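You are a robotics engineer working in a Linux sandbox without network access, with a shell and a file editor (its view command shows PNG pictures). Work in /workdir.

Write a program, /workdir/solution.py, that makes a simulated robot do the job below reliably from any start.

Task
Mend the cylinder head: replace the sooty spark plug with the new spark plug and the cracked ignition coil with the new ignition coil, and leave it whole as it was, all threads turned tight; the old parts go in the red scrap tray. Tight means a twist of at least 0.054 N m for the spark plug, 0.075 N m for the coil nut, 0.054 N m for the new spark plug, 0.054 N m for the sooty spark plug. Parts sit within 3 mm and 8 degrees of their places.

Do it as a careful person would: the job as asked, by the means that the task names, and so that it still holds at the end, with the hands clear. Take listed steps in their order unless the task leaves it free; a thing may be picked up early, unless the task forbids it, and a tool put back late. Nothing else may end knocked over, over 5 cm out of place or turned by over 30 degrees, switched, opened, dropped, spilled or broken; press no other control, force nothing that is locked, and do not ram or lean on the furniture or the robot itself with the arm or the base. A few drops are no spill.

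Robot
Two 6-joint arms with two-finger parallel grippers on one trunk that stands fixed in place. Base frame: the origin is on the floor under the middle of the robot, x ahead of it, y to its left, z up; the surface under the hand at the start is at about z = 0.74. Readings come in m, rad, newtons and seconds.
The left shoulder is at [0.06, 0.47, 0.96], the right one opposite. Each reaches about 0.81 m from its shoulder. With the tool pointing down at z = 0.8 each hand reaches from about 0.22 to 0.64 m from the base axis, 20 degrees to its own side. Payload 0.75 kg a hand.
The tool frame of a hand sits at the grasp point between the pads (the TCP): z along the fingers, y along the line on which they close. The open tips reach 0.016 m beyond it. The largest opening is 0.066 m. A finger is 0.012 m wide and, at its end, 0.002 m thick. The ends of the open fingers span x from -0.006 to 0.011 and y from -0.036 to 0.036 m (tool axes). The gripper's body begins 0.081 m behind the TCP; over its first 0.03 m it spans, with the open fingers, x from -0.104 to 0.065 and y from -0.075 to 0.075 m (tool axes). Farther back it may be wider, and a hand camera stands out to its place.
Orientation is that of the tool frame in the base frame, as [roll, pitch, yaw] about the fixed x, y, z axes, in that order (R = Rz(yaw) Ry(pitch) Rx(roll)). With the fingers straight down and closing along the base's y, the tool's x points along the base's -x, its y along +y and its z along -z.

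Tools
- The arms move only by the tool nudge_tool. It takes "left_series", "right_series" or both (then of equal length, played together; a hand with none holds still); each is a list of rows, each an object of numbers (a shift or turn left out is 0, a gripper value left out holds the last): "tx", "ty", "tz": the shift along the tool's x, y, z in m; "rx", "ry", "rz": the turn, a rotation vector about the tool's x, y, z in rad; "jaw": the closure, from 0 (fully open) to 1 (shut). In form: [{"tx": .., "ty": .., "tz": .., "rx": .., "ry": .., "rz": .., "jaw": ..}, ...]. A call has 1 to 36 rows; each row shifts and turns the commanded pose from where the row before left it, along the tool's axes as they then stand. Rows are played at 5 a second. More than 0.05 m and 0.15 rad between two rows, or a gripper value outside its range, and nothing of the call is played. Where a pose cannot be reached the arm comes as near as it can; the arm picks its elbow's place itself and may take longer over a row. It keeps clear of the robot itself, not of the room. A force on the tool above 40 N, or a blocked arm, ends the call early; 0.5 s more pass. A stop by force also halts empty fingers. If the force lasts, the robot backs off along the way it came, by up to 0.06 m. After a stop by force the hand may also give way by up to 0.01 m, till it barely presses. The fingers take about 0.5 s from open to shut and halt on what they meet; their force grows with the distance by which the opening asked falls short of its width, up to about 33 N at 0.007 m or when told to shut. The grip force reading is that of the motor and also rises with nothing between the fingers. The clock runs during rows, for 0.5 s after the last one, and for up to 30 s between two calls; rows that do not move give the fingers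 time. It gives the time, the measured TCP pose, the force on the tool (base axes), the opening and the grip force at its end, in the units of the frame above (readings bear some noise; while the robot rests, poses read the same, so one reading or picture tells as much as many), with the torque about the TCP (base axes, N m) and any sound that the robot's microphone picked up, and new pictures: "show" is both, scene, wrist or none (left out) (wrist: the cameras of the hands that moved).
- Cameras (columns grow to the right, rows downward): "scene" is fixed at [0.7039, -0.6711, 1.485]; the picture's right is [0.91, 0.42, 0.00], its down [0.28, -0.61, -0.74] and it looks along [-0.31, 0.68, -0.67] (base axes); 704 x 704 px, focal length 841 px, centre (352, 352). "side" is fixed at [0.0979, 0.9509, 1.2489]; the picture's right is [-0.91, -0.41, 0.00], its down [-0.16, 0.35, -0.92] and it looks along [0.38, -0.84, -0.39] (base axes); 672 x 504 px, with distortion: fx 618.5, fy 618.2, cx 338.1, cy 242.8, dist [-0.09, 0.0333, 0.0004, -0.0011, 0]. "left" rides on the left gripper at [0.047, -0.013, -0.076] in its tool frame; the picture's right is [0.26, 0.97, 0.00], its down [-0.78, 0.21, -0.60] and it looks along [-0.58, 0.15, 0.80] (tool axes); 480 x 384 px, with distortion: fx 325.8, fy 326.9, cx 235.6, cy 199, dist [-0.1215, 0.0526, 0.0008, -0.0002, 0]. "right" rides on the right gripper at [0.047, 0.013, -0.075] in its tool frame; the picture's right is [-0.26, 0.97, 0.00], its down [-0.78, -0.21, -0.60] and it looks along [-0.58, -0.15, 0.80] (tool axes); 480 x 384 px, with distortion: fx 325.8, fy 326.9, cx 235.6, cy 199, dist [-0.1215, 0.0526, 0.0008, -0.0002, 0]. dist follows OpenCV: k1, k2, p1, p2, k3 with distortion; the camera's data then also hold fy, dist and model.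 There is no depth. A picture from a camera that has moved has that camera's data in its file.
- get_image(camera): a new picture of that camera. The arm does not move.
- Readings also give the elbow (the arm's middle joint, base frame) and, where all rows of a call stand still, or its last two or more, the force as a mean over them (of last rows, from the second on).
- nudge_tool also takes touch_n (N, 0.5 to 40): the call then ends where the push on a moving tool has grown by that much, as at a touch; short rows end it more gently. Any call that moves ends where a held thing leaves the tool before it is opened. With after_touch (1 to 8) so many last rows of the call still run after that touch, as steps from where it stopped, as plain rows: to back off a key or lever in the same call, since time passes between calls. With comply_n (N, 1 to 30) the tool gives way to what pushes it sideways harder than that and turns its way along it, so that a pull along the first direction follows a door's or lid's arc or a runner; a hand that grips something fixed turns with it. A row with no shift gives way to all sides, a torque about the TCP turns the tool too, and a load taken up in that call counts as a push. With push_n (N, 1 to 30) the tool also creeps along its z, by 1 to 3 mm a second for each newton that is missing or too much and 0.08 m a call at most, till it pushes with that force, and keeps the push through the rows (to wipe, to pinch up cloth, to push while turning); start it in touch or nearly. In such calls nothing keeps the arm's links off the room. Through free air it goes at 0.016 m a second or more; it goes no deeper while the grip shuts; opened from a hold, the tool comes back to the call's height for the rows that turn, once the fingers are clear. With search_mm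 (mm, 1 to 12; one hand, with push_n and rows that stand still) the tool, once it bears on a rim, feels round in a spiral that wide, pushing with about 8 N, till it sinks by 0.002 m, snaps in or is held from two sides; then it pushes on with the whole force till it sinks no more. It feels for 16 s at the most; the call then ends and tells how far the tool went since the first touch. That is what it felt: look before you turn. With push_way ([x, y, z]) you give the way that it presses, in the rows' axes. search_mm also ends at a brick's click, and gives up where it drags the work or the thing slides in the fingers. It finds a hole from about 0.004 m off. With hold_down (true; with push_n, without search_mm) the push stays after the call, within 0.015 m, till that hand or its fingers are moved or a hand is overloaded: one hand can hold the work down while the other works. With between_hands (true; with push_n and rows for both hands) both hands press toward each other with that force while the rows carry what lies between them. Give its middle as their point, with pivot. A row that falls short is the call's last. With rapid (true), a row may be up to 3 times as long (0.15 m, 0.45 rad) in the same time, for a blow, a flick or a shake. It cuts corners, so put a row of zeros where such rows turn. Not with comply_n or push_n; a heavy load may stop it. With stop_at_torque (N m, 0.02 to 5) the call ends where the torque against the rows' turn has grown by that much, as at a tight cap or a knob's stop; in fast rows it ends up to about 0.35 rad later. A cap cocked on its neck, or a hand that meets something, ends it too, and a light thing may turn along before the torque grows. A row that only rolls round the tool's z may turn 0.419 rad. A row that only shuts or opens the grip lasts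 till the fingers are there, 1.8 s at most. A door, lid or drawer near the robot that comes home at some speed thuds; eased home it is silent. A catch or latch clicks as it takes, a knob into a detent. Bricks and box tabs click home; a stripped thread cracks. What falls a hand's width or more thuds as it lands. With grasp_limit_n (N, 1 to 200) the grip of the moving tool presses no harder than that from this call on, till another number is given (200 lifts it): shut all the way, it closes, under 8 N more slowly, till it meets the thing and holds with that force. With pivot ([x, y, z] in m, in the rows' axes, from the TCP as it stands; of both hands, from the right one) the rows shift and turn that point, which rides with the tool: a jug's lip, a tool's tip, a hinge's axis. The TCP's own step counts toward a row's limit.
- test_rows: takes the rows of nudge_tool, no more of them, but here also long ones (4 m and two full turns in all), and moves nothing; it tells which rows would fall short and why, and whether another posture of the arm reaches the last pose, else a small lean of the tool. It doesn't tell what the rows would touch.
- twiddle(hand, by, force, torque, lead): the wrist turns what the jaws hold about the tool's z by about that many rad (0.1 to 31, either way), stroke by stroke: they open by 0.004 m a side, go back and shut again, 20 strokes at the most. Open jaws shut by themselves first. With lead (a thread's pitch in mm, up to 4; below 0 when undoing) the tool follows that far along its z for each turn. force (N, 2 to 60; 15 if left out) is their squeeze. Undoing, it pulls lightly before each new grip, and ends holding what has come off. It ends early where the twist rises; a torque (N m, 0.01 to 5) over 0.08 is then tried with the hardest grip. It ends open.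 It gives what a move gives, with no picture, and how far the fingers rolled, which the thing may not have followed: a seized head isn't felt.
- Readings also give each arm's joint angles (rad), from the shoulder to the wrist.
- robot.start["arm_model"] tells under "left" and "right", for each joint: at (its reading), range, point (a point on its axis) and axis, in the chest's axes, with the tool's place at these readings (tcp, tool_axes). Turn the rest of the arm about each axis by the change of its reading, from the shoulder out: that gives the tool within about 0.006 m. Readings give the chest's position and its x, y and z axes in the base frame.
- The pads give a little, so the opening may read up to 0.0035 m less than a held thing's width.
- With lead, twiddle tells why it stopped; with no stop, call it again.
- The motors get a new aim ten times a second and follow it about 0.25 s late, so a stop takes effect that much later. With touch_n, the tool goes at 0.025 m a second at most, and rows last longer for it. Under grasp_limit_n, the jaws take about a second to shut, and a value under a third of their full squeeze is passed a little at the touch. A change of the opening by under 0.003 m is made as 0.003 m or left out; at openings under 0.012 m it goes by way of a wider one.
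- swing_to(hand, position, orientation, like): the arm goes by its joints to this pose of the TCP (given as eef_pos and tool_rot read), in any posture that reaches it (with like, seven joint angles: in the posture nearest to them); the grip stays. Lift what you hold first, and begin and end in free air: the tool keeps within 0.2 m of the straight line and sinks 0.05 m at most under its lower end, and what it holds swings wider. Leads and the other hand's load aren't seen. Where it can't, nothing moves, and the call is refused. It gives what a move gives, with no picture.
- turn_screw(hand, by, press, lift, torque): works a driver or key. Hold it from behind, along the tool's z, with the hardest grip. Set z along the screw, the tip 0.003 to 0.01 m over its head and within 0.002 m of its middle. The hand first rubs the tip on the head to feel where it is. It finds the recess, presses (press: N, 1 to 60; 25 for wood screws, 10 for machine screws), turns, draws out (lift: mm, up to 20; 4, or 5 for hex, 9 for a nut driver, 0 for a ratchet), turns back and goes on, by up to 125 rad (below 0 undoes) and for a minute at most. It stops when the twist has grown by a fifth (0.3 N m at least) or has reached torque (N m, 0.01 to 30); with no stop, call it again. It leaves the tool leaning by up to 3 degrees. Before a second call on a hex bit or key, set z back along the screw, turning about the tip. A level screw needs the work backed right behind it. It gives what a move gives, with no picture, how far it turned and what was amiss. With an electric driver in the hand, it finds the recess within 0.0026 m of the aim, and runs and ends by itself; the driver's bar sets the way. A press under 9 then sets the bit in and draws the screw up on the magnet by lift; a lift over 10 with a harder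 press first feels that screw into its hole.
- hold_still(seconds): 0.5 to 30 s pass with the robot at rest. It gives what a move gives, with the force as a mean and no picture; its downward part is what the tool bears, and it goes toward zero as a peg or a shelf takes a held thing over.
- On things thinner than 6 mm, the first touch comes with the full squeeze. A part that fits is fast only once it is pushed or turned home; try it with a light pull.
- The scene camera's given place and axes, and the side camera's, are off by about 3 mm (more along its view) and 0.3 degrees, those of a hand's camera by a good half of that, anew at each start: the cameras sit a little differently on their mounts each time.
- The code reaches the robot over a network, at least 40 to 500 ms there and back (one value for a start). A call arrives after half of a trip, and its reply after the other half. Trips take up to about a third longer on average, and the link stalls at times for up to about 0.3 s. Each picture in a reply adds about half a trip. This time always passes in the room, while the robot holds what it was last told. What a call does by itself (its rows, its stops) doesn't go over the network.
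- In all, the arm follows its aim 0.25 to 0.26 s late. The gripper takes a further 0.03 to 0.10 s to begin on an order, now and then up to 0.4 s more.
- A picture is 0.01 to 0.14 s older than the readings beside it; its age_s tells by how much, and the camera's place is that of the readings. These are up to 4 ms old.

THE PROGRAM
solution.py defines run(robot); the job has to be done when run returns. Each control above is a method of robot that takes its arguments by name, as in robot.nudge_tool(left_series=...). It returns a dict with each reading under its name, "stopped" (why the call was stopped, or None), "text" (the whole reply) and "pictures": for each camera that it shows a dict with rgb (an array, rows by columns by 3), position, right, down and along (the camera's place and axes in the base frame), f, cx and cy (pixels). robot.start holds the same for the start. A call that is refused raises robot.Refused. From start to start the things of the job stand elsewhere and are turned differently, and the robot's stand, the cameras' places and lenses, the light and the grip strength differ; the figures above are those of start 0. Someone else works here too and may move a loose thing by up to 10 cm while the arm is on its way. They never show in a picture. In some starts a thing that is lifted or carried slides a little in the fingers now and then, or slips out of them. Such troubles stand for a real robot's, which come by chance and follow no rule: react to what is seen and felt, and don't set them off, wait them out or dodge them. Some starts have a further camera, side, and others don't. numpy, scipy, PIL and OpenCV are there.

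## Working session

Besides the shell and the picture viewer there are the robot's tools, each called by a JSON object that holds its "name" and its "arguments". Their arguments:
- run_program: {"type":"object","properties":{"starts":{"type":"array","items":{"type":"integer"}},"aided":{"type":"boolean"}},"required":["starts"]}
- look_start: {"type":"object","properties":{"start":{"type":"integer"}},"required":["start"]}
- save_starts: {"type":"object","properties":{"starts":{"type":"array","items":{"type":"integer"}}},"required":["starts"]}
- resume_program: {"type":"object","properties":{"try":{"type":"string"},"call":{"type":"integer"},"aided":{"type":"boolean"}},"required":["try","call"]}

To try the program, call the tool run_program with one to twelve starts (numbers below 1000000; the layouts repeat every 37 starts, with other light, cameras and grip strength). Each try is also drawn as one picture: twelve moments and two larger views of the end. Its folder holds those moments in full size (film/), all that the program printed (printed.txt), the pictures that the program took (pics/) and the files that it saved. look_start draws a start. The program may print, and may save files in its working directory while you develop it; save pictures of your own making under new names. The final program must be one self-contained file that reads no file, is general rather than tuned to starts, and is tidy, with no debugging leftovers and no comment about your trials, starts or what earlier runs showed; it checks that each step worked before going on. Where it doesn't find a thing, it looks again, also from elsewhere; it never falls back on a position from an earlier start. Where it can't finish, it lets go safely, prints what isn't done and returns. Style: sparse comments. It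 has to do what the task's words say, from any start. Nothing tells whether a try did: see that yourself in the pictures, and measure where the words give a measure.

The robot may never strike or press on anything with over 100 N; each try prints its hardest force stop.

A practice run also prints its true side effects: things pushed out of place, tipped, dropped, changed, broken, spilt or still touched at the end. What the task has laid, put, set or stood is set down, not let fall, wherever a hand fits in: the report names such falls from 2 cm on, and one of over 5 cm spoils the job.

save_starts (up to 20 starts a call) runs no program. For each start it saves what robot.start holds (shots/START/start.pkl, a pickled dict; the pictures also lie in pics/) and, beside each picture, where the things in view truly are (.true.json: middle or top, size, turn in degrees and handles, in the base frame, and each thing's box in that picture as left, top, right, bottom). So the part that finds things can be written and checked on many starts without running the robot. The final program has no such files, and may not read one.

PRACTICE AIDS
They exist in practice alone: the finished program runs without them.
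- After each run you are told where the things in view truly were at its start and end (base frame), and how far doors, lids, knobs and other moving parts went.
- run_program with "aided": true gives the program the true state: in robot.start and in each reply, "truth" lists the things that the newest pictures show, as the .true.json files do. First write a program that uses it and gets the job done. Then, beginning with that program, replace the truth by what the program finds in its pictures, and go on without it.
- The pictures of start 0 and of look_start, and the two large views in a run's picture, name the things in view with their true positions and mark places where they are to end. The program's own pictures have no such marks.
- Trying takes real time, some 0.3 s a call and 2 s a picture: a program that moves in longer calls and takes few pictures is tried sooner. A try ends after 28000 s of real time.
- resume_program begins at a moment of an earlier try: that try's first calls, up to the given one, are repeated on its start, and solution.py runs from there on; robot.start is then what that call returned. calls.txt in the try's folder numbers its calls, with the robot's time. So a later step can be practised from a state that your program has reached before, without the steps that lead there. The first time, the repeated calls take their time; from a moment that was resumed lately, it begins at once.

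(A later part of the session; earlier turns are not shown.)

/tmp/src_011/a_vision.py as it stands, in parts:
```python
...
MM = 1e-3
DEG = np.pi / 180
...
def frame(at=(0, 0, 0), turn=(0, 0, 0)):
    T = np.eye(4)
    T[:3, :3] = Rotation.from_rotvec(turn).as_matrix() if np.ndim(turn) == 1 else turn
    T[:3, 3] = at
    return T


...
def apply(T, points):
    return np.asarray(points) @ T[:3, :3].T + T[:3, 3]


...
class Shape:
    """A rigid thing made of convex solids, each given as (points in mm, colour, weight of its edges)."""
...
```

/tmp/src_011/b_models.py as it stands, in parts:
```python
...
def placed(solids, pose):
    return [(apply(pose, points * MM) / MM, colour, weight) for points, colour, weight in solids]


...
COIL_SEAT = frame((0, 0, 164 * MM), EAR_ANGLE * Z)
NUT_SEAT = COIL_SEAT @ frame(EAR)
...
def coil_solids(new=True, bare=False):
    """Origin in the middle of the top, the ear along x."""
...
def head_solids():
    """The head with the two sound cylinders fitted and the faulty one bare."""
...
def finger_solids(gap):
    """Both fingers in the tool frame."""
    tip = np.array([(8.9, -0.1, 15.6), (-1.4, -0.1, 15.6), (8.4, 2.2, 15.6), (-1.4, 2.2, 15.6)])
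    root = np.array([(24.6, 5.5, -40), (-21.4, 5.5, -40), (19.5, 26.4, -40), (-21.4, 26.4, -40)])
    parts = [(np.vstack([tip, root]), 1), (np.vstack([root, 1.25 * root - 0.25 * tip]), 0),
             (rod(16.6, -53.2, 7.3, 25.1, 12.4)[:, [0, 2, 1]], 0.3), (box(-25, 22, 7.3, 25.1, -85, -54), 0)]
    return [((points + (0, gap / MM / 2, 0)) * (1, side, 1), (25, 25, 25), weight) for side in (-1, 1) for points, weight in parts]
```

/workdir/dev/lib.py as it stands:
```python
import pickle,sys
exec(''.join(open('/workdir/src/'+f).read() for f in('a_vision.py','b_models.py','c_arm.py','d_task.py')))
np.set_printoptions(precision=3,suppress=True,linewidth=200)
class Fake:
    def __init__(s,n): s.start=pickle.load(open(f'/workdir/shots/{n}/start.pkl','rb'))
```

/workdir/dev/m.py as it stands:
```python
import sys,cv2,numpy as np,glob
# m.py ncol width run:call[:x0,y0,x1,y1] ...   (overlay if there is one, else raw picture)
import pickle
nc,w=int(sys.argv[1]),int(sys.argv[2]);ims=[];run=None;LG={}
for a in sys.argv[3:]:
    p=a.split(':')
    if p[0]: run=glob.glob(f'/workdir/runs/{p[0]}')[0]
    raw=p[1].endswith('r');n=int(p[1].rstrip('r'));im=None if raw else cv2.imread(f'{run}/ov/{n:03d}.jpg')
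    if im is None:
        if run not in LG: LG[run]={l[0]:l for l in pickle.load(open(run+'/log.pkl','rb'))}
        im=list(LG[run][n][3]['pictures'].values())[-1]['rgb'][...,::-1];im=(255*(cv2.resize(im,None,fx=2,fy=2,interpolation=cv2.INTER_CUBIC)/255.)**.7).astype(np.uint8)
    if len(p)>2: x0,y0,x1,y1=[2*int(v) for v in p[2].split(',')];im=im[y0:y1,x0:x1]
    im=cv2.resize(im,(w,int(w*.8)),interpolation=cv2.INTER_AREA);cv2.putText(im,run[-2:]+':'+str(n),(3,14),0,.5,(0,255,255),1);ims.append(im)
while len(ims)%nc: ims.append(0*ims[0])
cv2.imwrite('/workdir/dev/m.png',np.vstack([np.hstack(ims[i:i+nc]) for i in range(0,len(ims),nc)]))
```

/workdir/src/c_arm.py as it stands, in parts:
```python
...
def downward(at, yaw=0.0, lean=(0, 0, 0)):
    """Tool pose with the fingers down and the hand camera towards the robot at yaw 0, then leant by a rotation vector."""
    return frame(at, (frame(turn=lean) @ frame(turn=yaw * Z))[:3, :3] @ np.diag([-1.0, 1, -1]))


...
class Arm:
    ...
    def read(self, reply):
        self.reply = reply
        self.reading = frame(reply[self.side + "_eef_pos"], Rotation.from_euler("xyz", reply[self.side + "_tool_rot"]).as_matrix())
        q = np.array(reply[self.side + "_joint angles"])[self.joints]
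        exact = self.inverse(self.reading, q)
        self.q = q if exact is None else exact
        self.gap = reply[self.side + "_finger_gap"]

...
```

```bash
cd /workdir; cat > /tmp/a.py <<'E'
exec(open('/workdir/dev/lib.py').read())
rng=np.random.default_rng(0)
def surf(solids):
    out=[]
    for p,_,_ in solids:
        h=ConvexHull(p);tri=p[h.simplices]
        for t in tri:
            for a,b in ((0,1),(1,2),(2,0)): out.append(np.linspace(t[a],t[b],40))
            w=rng.dirichlet([1,1,1],60);out.append(w@t)
    return np.vstack(out)*MM
def clear(pts,shape): return min((pts@pl[:,:3].T+pl[:,3]).max(1).min() for pl in shape.planes)/MM
cube=Shape(placed(coil_solids()[:1],COIL_SEAT))
np.set_printoptions(precision=1)
Y_=np.array([0,15,25,31,38,45,55,65,90])
print('nut yaw',Y_)
for gap in (12.2,16,18,20):
    F=surf(finger_solids(gap*MM))
    for z in (18.5,20.5,24,27): print(gap,z,np.array([clear(apply(NUT_SEAT@frame(turn=y*DEG*Z)@downward((0,0,z*MM),np.pi),F),cube) for y in Y_]))
head=Shape(head_solids())
for gap in (9,14,16,18):
    F=surf(finger_solids(gap*MM))
    print('plug',gap,[(z,round(min(clear(apply(downward((0,0,(58+z)*MM),y*DEG),F),head) for y in range(0,360,10)),1)) for z in (62,65,68,71)])
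E
python3 /tmp/a.py
```

```text
nut yaw [ 0 15 25 31 38 45 55 65 90]
12.2 18.5 [11.7  8.1  5.6  4.7  3.7  2.9  2.3  2.1  3.9]
12.2 20.5 [12.3  8.9  6.4  5.6  4.6  3.8  3.3  3.1  4.7]
12.2 24 [13.5 10.   8.   7.2  6.3  5.5  4.8  4.7  6. ]
12.2 27 [14.5 11.1  9.4  8.5  7.6  7.1  6.4  6.1  7.2]
16 18.5 [11.7  8.1  5.2  3.8  2.6  1.9  1.1  0.7  2.2]
16 20.5 [12.3  8.9  6.   4.7  3.6  2.8  2.   1.6  3. ]
16 24 [13.5 10.   7.4  6.4  5.2  4.4  3.7  3.3  4.3]
16 27 [14.5 10.9  8.7  7.6  6.7  5.8  5.   4.7  5.4]
18 18.5 [11.7  8.2  5.1  3.4  2.2  1.3  0.3 -0.2  1.3]
18 20.5 [12.3  8.8  5.9  4.2  3.1  2.2  1.2  0.8  2.1]
18 24 [13.5  9.9  7.2  5.9  4.7  3.9  2.9  2.4  3.5]
18 27 [14.5 10.9  8.3  7.3  6.1  5.2  4.4  3.9  4.6]
20 18.5 [11.7  8.1  4.9  3.1  1.7  0.6 -0.4 -0.8  0.4]
20 20.5 [12.3  8.8  5.7  3.9  2.7  1.5  0.6  0.2  1.2]
20 24 [13.5 10.   7.1  5.4  4.3  3.3  2.1  1.7  2.5]
20 27 [14.5 10.9  8.1  6.9  5.5  4.7  3.7  3.1  3.8]
plug 9 [(62, np.float64(3.0)), (65, np.float64(3.7)), (68, np.float64(4.9)), (71, np.float64(5.8))]
plug 14 [(62, np.float64(1.7)), (65, np.float64(2.9)), (68, np.float64(3.6)), (71, np.float64(4.7))]
plug 16 [(62, np.float64(1.6)), (65, np.float64(2.2)), (68, np.float64(3.3)), (71, np.float64(4.1))]
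plug 18 [(62, np.float64(0.9)), (65, np.float64(1.8)), (68, np.float64(2.8)), (71, np.float64(3.5))]
```

```bash
cd /workdir; python3 dev/m.py 3 520 012_start8:166r:130,70,330,230 :167r:130,70,330,230 :169r:130,70,330,230 012_start1:168r:130,70,330,230 :169r:130,70,330,230 :171r:130,70,330,230 012_start8:157r:100,60,350,260 :141r:130,70,330,230 :233r:130,70,330,230
```

```text
(no output)
```

View /workdir/dev/m.png

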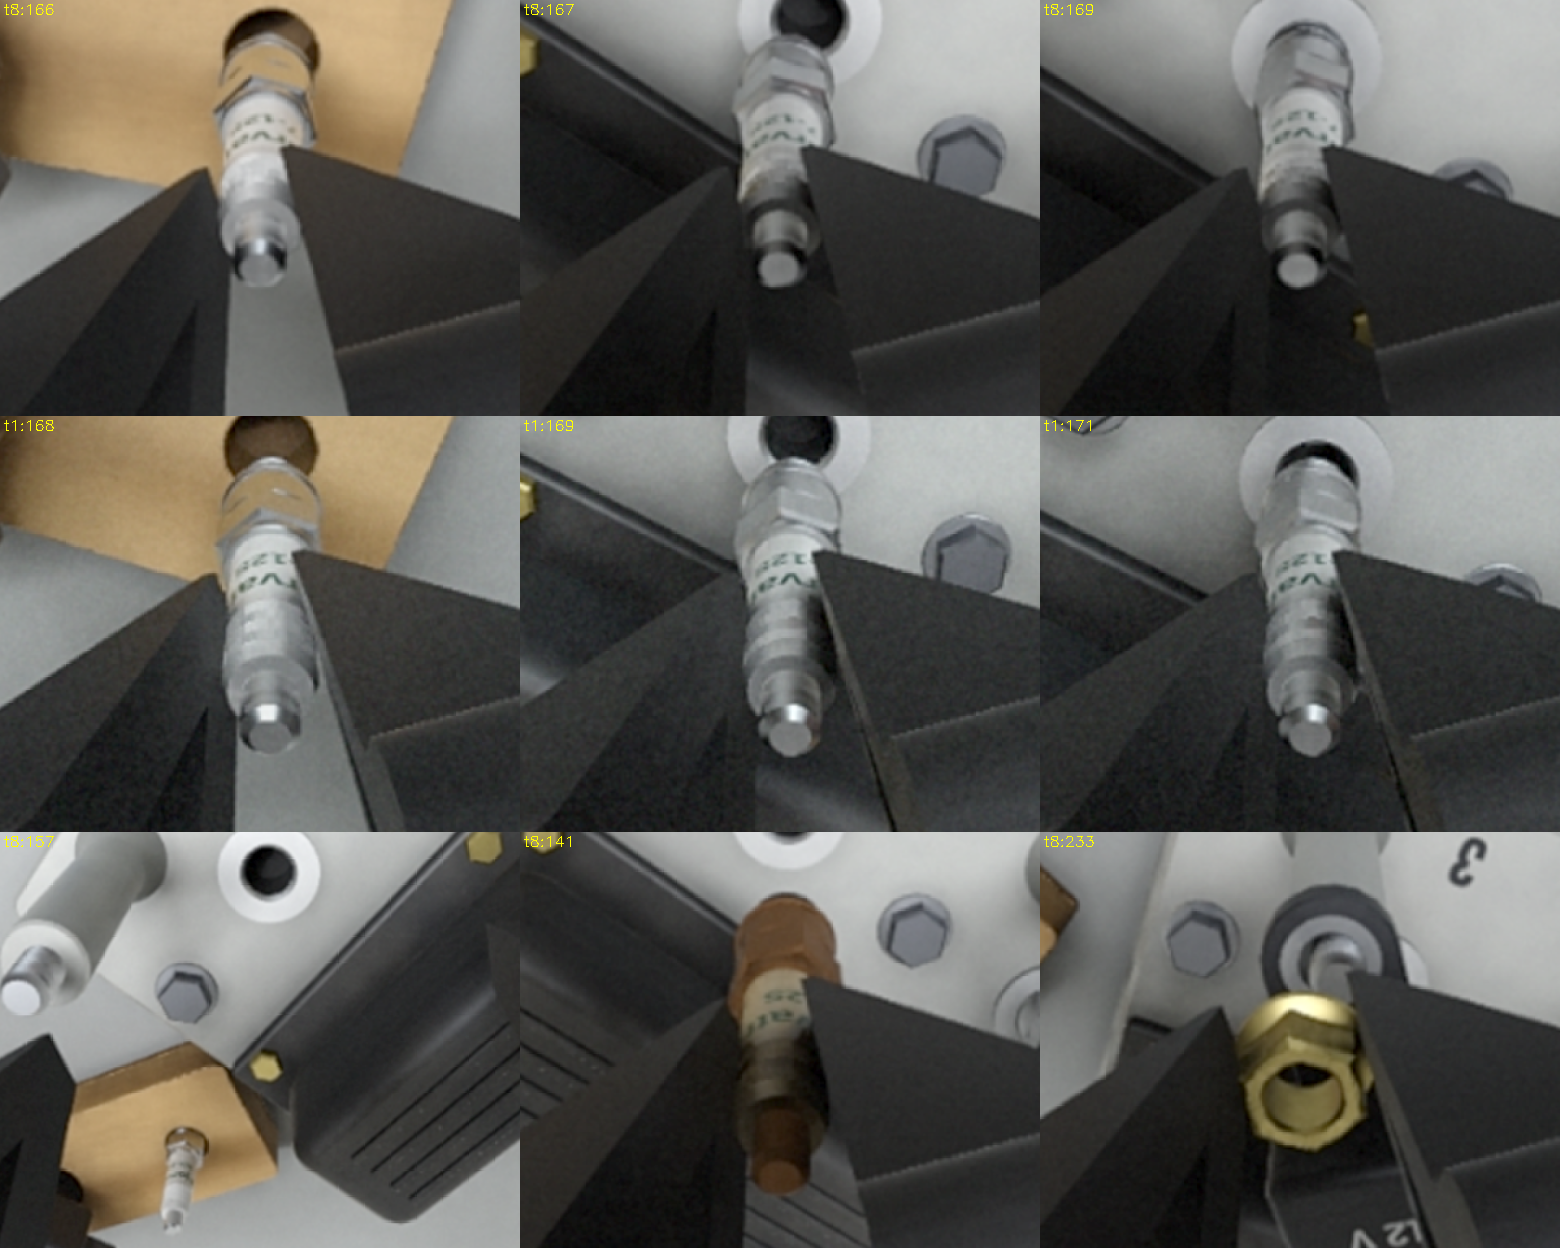

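```bash
cd /workdir; ls; wc -l src/*.py dev/*.py; cat src/a_vision.py
```

```text
__pycache__
dev
pics
runs
shots
solution.py
src
start0
   275 src/a_vision.py
   106 src/b_models.py
   339 src/c_arm.py
   292 src/d_task.py
    39 dev/cal.py
    18 dev/cal2.py
    41 dev/dry.py
    24 dev/errm.py
    52 dev/ex.py
    23 dev/fitb.py
    16 dev/fitf.py
    35 dev/fith.py
    20 dev/fric.py
    33 dev/fric2.py
    17 dev/fric3.py
    29 dev/fric4.py
    80 dev/harness.py
    22 dev/id.py
    18 dev/lay.py
     5 dev/lib.py
    15 dev/m.py
   151 dev/model.py
    11 dev/mont.py
    17 dev/ortho.py
    51 dev/sfm.py
    15 dev/util.py
    12 dev/v1.py
    10 dev/v2.py
    27 dev/v3.py
    13 dev/v4.py
    72 dev/x.py
    72 dev/x012.py
    15 dev/zoom.py
  1965 total
import itertools

import cv2
import numpy as np
from scipy.linalg import block_diag
from scipy.spatial import ConvexHull
from scipy.spatial.transform import Rotation

MM = 1e-3
DEG = np.pi / 180
X, Y, Z = np.eye(3)
BENCH = (150, 152, 155)


def frame(at=(0, 0, 0), turn=(0, 0, 0)):
    T = np.eye(4)
    T[:3, :3] = Rotation.from_rotvec(turn).as_matrix() if np.ndim(turn) == 1 else turn
    T[:3, 3] = at
    return T


def inv(T):
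    return frame(-T[:3, :3].T @ T[:3, 3], T[:3, :3].T)


def apply(T, points):
    return np.asarray(points) @ T[:3, :3].T + T[:3, 3]


def rotvec(T):
    return Rotation.from_matrix(T[:3, :3]).as_rotvec()


def twist(T):
    return np.r_[T[:3, 3], rotvec(T)]


def length(v):
    return np.linalg.norm(v, axis=-1)


def unit(v):
    return v / (length(v)[..., None] + 1e-12)


class Shape:
    """A rigid thing made of convex solids, each given as (points in mm, colour, weight of its edges)."""

    def __init__(self, solids):
        self.points = np.vstack([s[0] for s in solids]) * MM
        self.colour = np.array([s[1] for s in solids], float)
        self.weight = np.array([s[2] for s in solids], float)
        self.planes, centres, radii, ends, faces, owner = [], [], [], [], [], []
        first = 0
        for index, solid in enumerate(solids):
            points = np.asarray(solid[0]) * MM
            hull = ConvexHull(points)
            eq = hull.equations
            self.planes.append(np.unique(eq.round(6), axis=0))
            centres.append((points.min(0) + points.max(0)) / 2)
            radii.append(length(points - centres[-1]).max())
            for k in range(3):
                other = hull.neighbors[:, k]
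                keep = (other > np.arange(len(eq))) & ((eq[:, :3] * eq[other, :3]).sum(1) < 0.99999)
                ends.append(np.delete(hull.simplices, k, 1)[keep] + first)
                faces.append(np.stack([eq[keep], eq[other[keep]]], 1))
                owner.append(np.full(keep.sum(), index))
            first += len(points)
        self.centres, self.radii = np.array(centres), np.array(radii)
        self.ends, self.faces, self.owner = np.vstack(ends), np.vstack(faces), np.concatenate(owner)

    def cast(self, eye, rays):
        """Distance, solid and face normal where each ray first meets the shape."""
        depth = np.full(len(rays), np.inf)
        solid = np.full(len(rays), -1)
        normal = np.zeros((len(rays), 3))
        offset = self.centres - eye
        near = (offset ** 2).sum(1) - (rays @ offset.T) ** 2 < self.radii ** 2
        for index in np.flatnonzero(near.any(0)):
            rows = np.flatnonzero(near[:, index])
            planes = self.planes[index]
            slope = rays[rows] @ planes[:, :3].T
            t = -(planes[:, :3] @ eye + planes[:, 3]) / np.where(np.abs(slope) < 1e-12, 1e-12, slope)
            entries = np.where(slope <= -1e-12, t, -np.inf)
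            enter, leave = entries.max(1), np.where(slope > -1e-12, t, np.inf).min(1)
            hit = (enter < leave) & (enter > 0) & (enter < depth[rows])
            depth[rows[hit]], solid[rows[hit]] = enter[hit], index
            normal[rows[hit]] = planes[entries[hit].argmax(1), :3]
        return depth, solid, normal


class View:
    """A picture with its lens. Poses given to it are in the camera's frame."""

    def __init__(self, picture):
        self.rgb = picture["rgb"]
        self.smooth = cv2.GaussianBlur(self.rgb.astype(np.float32), (0, 0), 0.7)
        self.focal = np.array([picture["f"], picture.get("fy", picture["f"])], float)
        self.centre = np.array([picture["cx"], picture["cy"]], float)
        self.dist = np.array(picture.get("dist", np.zeros(5)), float)
        self.size = np.array(self.rgb.shape[1::-1])
        axes = np.array([picture["right"], picture["down"], picture["along"]]).T
        self.pose = frame(picture["position"], Rotation.from_matrix(axes).as_matrix())
        self.up = self.pose[2, :3]
        self.gradient = None

    def distort(self, xy):
        k1, k2, p1, p2, k3 = self.dist
        x, y = xy[..., 0], xy[..., 1]
        r = x * x + y * y
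        gain = 1 + r * (k1 + r * (k2 + r * k3))
        return np.stack([x * gain + 2 * p1 * x * y + p2 * (r + 2 * x * x),
                         y * gain + p1 * (r + 2 * y * y) + 2 * p2 * x * y], -1)

    def pixel(self, points):
        xy = np.clip(points[..., :2] / np.maximum(points[..., 2:], 1e-3), -3, 3)
        return self.distort(xy) * self.focal + self.centre

    def ray(self, pixels):
        goal = (np.asarray(pixels) - self.centre) / self.focal
        xy = goal
        for _ in range(6):
            xy = xy + goal - self.distort(xy)
        return unit(np.concatenate([xy, np.ones_like(xy[..., :1])], -1))

    def inside(self, pixels, margin=0):
        return ((pixels >= margin) & (pixels <= self.size - 1 - margin)).all(-1)

    def sample(self, pixels):
        grid = pixels.astype(np.float32)
        return cv2.remap(self.smooth, grid[..., 0], grid[..., 1], cv2.INTER_LINEAR, borderMode=cv2.BORDER_REPLICATE)

    def render(self, things, pixels):
        """Distance, thing, solid and rough colour that the models give at these pixels."""
        rays = self.ray(pixels)
        depth = np.full(len(rays), np.inf)
        thing, solid = np.full((2, len(rays)), -1)
        colour = np.tile(np.array(BENCH, float), (len(rays), 1))
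        for index, (shape, pose) in enumerate(things):
            d, s, normal = shape.cast(inv(pose)[:3, 3], rays @ pose[:3, :3])
            hit = d < depth
            depth[hit], thing[hit], solid[hit] = d[hit], index, s[hit]
            light = 0.65 + 0.35 * np.clip(normal[hit] @ pose[:3, :3].T @ self.up, -0.3, 1)
            colour[hit] = shape.colour[s[hit]] * light[:, None]
        return depth, thing, solid, colour


class Outline:
    """Points on the edges of a shape that should show in a view, with the change of colour across each."""

    def __init__(self, view, shape, pose, others=(), spacing=3.0):
        self.view, self.shape = view, shape
        eye = inv(pose)[:3, 3]
        front = shape.faces[..., :3] @ eye + shape.faces[..., 3] > 0
        sharp = (shape.faces[:, 0, :3] * shape.faces[:, 1, :3]).sum(1) < 0.4
        edge = np.flatnonzero(((front[:, 0] != front[:, 1]) | (front.all(1) & sharp)) & (shape.weight[shape.owner] > 0))
        a, b = shape.points[shape.ends[edge]].transpose(1, 0, 2)
        span = np.r_[0, np.cumsum(length(unit(a - eye) - unit(b - eye)) * view.focal[0] + 1e-9)]
        marks = np.arange(spacing / 2, span[-1], spacing)
        k = np.searchsorted(span, marks) - 1
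        self.edge, self.share = edge[k], (marks - span[k]) / (span[k + 1] - span[k])
        self.tangent = unit(b - a)[k]
        self.point = a[k] + self.share[:, None] * (b - a)[k]
        self.keep((apply(pose, self.point)[:, 2] > 0.02) & view.inside(self.project(pose)[0], 3))
        pixel, normal = self.project(pose)
        things = [(shape, pose), *others]
        sides = [view.render(things, pixel + side * normal) for side in (-1.5, 1.5)]
        owner = shape.owner[self.edge]
        distance = length(self.point - eye)
        own = [(s[1] == 0) & (s[2] == owner) for s in sides]
        clear = [o | (s[0] > distance - 0.004) for o, s in zip(own, sides)]
        self.change = (sides[1][3] - sides[0][3]) / (sides[1][3] + sides[0][3] + 40).mean(1)[:, None]
        seen = (own[0] | own[1]) & clear[0] & clear[1] & (length(self.change) > 0.1)
        for side in (-5, 5):
            seen &= view.render(others, pixel + side * normal)[0] > distance - 0.01
        self.change = self.change[seen]
        self.keep(seen)
        self.weight = shape.weight[shape.owner[self.edge]]

    def keep(self, mask):
        self.edge, self.share, self.point, self.tangent = (
            v[mask] for v in (self.edge, self.share, self.point, self.tangent))

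    def project(self, pose):
        pixel = self.view.pixel(apply(pose, self.point))
        along = unit(self.view.pixel(apply(pose, self.point + 1e-4 * self.tangent)) - pixel)
        return pixel, along[:, ::-1] * [1, -1]

    def response(self, pixel, normal, offsets):
        """How well the picture shows the expected edge at each offset along the normal, from -1 to 1."""
        at = pixel[:, None] + offsets[None, :, None] * normal[:, None]
        along = 0.8 * normal[:, None, ::-1] * [1, -1]
        low, high = (self.view.sample(at + s * normal[:, None] + along) + self.view.sample(at + s * normal[:, None] - along)
                     for s in (-0.75, 0.75))
        step = ((high - low) * unit(self.change)[:, None]).sum(2)
        level = (high + low).mean((1, 2)) + 80
        return step / level[:, None] / np.sqrt(length(self.change))[:, None]

    def match(self, pose, reach):
        """Offsets to the nearest clear edge, how clear it is, and the offsets' derivatives by a twist of the pose."""
        pixel, normal = self.project(pose)
        offsets = np.arange(-reach - 0.5, reach + 0.75, 0.5)
        r = self.response(pixel, normal, offsets)
        peak = (r[:, 1:-1] >= r[:, :-2]) & (r[:, 1:-1] > r[:, 2:])
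        liking = np.where(peak, np.tanh(r[:, 1:-1] / 0.2) / (1 + (offsets[1:-1] / (0.7 * reach)) ** 2), 0)
        rows, k = np.arange(len(r)), liking.argmax(1) + 1
        before, top, after = r[rows, k - 1], r[rows, k], r[rows, k + 1]
        offset = offsets[k] + 0.25 * np.clip((before - after) / np.minimum(before - 2 * top + after, -1e-9), -1, 1)
        strength = np.clip((top - 0.02) / 0.08, 0, 1) * (liking.max(1) > 0)
        moves = np.concatenate([np.broadcast_to(np.eye(3), (len(r), 3, 3)), np.cross(np.eye(3), self.point[:, None])], 1)
        shifted = self.view.pixel(apply(pose, self.point[:, None] + 1e-6 * moves))
        slope = ((shifted - pixel[:, None]) * normal[:, None]).sum(2) / 1e-6
        return offset, strength, slope

    def best_shift(self, pose, reach):
        """The pose, swung about the camera to where the outline meets the picture's edges best, and its score."""
        view = self.view
        if view.gradient is None:
            soft = cv2.GaussianBlur(view.smooth, (0, 0), 1.0)
            both = np.stack([cv2.Sobel(soft, cv2.CV_32F, *d) for d in ((1, 0), (0, 1))], -1)
            view.gradient = both.reshape(*soft.shape[:2], 6) / (0.6 * soft.mean(2) + 24)[..., None]
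        gradient = np.pad(view.gradient, ((reach, reach), (reach, reach), (0, 0)))
        pixel, normal = self.project(pose)
        wanted = (unit(self.change)[:, :, None] * normal[:, None]).reshape(-1, 6).astype(np.float32)
        span = 2 * reach + 1
        score = sum(weight * np.tanh(gradient[y:y + span:2, x:x + span:2] @ want)
                    for (x, y), want, weight in zip(pixel.round().astype(int), wanted, self.weight))
        shift = np.array(np.unravel_index(score.argmax(), score.shape)[::-1]) * 2 - reach
        a, b = view.ray(np.array([pixel.mean(0), pixel.mean(0) + shift]))
        return frame(turn=np.cross(a, b)) @ pose, score.max() / self.weight.sum()


class Fit:
    """The pose of a shape in a view, from a prior pose and the covariance of a twist about it."""

    def __init__(self, view, shape, prior, cov, others=(), search=0, reach=5, start=None):
        pose = prior if start is None else start
        self.pose, self.cov, self.quality, self.count = pose, cov, 0.0, 0
        info = np.linalg.inv(cov)
        outline = Outline(view, shape, pose, others)
        if search and len(outline.point) >= 12:
            pose = outline.best_shift(pose, search)[0]
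        for turn, width in enumerate(np.geomspace(reach, 1.5, 9).round(1).clip(1.5).tolist() + [1.5] * 3):
            if turn in (3, 7) or (search and turn == 0):
                outline = Outline(view, shape, pose, others)
            if len(outline.point) < 12:
                return
            offset, strength, slope = outline.match(pose, round(2 * width) / 2)
            weight = strength * outline.weight / (1 + (offset / (0.35 * width)) ** 2) / (0.5 * width) ** 2
            hessian = slope.T @ (slope * weight[:, None]) + info
            step = np.linalg.solve(hessian, slope.T @ (weight * offset) - info @ twist(inv(prior) @ pose))
            pose = pose @ frame(step[:3], step[3:])
        self.pose, self.cov, self.count, self.outline = pose, np.linalg.inv(hessian), len(offset), outline
        self.quality = np.average((strength > 0.3) & (np.abs(offset) < 0.9), weights=outline.weight)


def spread(shift, turn):
    """Covariance of a twist from its deviations in mm and degrees."""
    return np.diag(np.r_[np.broadcast_to(shift, 3) * MM, np.broadcast_to(turn, 3) * DEG] ** 2)


def hues(view):
    """Hue in degrees, saturation and brightness against the bench, with the colour cast taken out."""
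    rgb = view.smooth.reshape(-1, 3)
    grey = rgb[(np.ptp(rgb, axis=1) < 0.3 * rgb.max(1)) & (rgb.mean(1) > np.percentile(rgb.mean(1), 50))]
    white = np.median(grey, axis=0) if len(grey) else np.full(3, 128.0)
    hsv = cv2.cvtColor(view.smooth / white.astype(np.float32), cv2.COLOR_RGB2HSV)
    return (hsv[..., 0] + 180) % 360 - 180, hsv[..., 1], hsv[..., 2]


def blobs(mask, least):
    """Pixel lists of a mask's patches, the largest first."""
    count, labels, stats, _ = cv2.connectedComponentsWithStats(mask.astype(np.uint8))
    order = 1 + np.argsort(-stats[1:, cv2.CC_STAT_AREA])
    return [np.argwhere(labels == k)[:, ::-1].astype(float) for k in order if stats[k, cv2.CC_STAT_AREA] >= least]
```

```bash
cd /workdir; cat src/b_models.py
```

```text
def ring(x, y, z, radius, sides=20, phase=0):
    angle = phase * DEG + np.arange(sides) * 2 * np.pi / sides
    return np.c_[x + radius * np.cos(angle), y + radius * np.sin(angle), np.full(sides, z)]


def lathe(x, y, profile, sides=20, phase=0):
    return np.vstack([ring(x, y, z, radius, sides, phase) for z, radius in profile])


def rod(x, y, z0, z1, radius, sides=20, phase=0):
    return lathe(x, y, [(z0, radius), (z1, radius)], sides, phase)


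def box(x0, x1, y0, y1, z0, z1):
    return np.array(list(itertools.product((x0, x1), (y0, y1), (z0, z1))), float)


def slab(x0, x1, y0, y1, z0, z1, radius, fillet=0):
    """A box with round upright corners and a fillet round its top."""
    levels = [(z0, 0), (z1 - fillet, 0)]
    if fillet:
        levels += [(z1 - 0.5 * fillet, 0.134 * fillet), (z1 - 0.134 * fillet, 0.5 * fillet), (z1, 0.98 * fillet)]
    corners = [(x1 - radius, y1 - radius), (x0 + radius, y1 - radius), (x0 + radius, y0 + radius), (x1 - radius, y0 + radius)]
    return np.vstack([ring(x, y, z, radius - inset, 12, 90 * k)[:4] for z, inset in levels for k, (x, y) in enumerate(corners)])


def placed(solids, pose):
    return [(apply(pose, points * MM) / MM, colour, weight) for points, colour, weight in solids]


# The work frame has its origin on the bench under the faulty plug, x towards the valve cover and y along the head.
ALLOY, BRASS, BLACK, BROWN = (175, 175, 172), (190, 165, 80), (45, 45, 48), (160, 90, 55)
EAR_ANGLE = np.arctan2(-22, -31)
EAR = np.array([38, 0, -23]) * MM
PLUG_SEAT = frame((0, 0, 58 * MM))
COIL_SEAT = frame((0, 0, 164 * MM), EAR_ANGLE * Z)
NUT_SEAT = COIL_SEAT @ frame(EAR)
STUD_TOP = 148 * MM
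PLUG_IN_BLOCK = frame((0, 36.3 * MM, 5 * MM))
COIL_IN_BLOCK = frame((0, -28 * MM, 72 * MM), EAR_ANGLE * Z)
BLOCK_HALF, TRAY_HALF = np.array([30, 65]) * MM, np.array([75, 100]) * MM
TRAY_FLOOR, TRAY_RIM = 4 * MM, 30 * MM


def coil_solids(new=True, bare=False):
    """Origin in the middle of the top, the ear along x."""
    colour = BLACK if new else BROWN
    solids = [(slab(-17.7, 17.7, -15.1, 15.1, -27.3, 0, 3, 3), colour, 1),
              (np.vstack([rod(38, 0, -27, -23, 10), box(16, 17, -10, 10, -27, -23)]), colour, 1),
              (slab(-31.2, -16, -9.6, 9.6, -18, -7.6, 1.5), (85, 88, 97), 1),
              (lathe(0, 0, [(-66.3, 11.2), (-27, 10)]), (30, 28, 28) if new else (55, 40, 30), 1)]
    return solids + [(rod(38, 0, -24, -22.8, 7.1), (170, 170, 175), 1)] * bare


def nut_solids():
    """Origin in the middle of the flange's underside."""
    return [(rod(0, 0, 0, 1.2, 8.3), BRASS, 1), (rod(0, 0, 1, 9.8, 6.8), BRASS, 0.3), (rod(0, 0, 5, 9.85, 4.5), (70, 58, 25), 1)]


def plug_solids(new=True):
    """Origin at the tip."""
    steel, china = ((150, 148, 145), (225, 225, 225)) if new else ((95, 60, 30), (90, 80, 65))
    return [(rod(0, 0, 2, 12, 5, 16), steel, 0.5), (rod(0, 0, 12, 31, 7.4, 16), steel, 0.5),
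            (rod(0, 0, 30, 62, 5.2, 16), china, 1), (rod(0, 0, 60, 71.8, 2.8, 12), (170, 170, 175), 0.3)]


def head_solids():
    """The head with the two sound cylinders fitted and the faulty one bare."""
    solids = [(slab(-48.6, 95, -52.7, 216.7, 46, 68.2, 7.8), ALLOY, 0.5),
              (slab(-46, 92, -50, 214, 5, 60, 4), ALLOY, 0),
              (box(-51.2, 96.8, -59.5, 223.5, 0, 9.2), ALLOY, 0.3),
              (slab(28.7, 91, -52.1, 216.1, 68, 72.7, 2.2), BLACK, 1),
              (slab(39, 85.4, -43.4, 207.4, 72, 113.5, 7.8, 7.8), BLACK, 0.7),
              (rod(63.6, 180.9, 113, 120.2, 20.1), (235, 150, 20), 0.3)]
    for y in (-23.2, 187.2):
        solids += [(box(x, x + 30, y - 17.9, y + 17.9, 0, 3.5), (55, 85, 140), 1) for x in (-80.1, 94)]
        solids += [(rod(-67.8, y, 3, 8.3, 5.3), (190, 190, 200), 0.2)]
    for y in (-41, 41, 123, 205):
        solids += [(rod(4.5, y, 68, 74.1, 7.6, 6, 28), (105, 107, 120), 0.4), (rod(33.8, y, 72, 77.6, 4.2, 6), (130, 115, 55), 0.7)]
    for y in (0, 82, 164):
        shift = frame((0, y * MM, 0))
        px, py, _ = apply(shift, NUT_SEAT[:3, 3]) / MM
        solids += [(lathe(px, py, [(68.2, 12), (74.3, 7.7)]), (160, 160, 157), 1),
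                   (lathe(px, py, [(68, 7.7), (137, 8)]), ALLOY, 1),
                   (rod(px, py, 137, STUD_TOP / MM, 3, 12), (170, 172, 180), 0),
                   (slab(-13.8, 13.8, -19.2, 19.2, 0, 1, 10.4)[:, ::-1] + (-48.8, y, 33.2), (35, 35, 35), 0.7)]
        if y:
            solids += placed(coil_solids(), shift @ COIL_SEAT) + placed(nut_solids(), shift @ NUT_SEAT)
            solids += [(rod(0, y, 68, 100, 7.4), (150, 150, 155), 0)]
    return solids


def block_solids():
    return [(slab(-30.2, 30.2, -65.4, 65.4, 0, 28, 4.3, 0.8), (200, 155, 95), 1),
            (rod(0, 36.3, 20, 28.1, 9), (70, 45, 20), 0.5), (rod(0, -28, 20, 28.1, 12.6), (70, 45, 20), 0.3)]


def finger_solids(gap):
    """Both fingers in the tool frame."""
    tip = np.array([(8.9, -0.1, 15.6), (-1.4, -0.1, 15.6), (8.4, 2.2, 15.6), (-1.4, 2.2, 15.6)])
    root = np.array([(24.6, 5.5, -40), (-21.4, 5.5, -40), (19.5, 26.4, -40), (-21.4, 26.4, -40)])
    parts = [(np.vstack([tip, root]), 1), (np.vstack([root, 1.25 * root - 0.25 * tip]), 0),
             (rod(16.6, -53.2, 7.3, 25.1, 12.4)[:, [0, 2, 1]], 0.3), (box(-25, 22, 7.3, 25.1, -85, -54), 0)]
    return [((points + (0, gap / MM / 2, 0)) * (1, side, 1), (25, 25, 25), weight) for side in (-1, 1) for points, weight in parts]
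```

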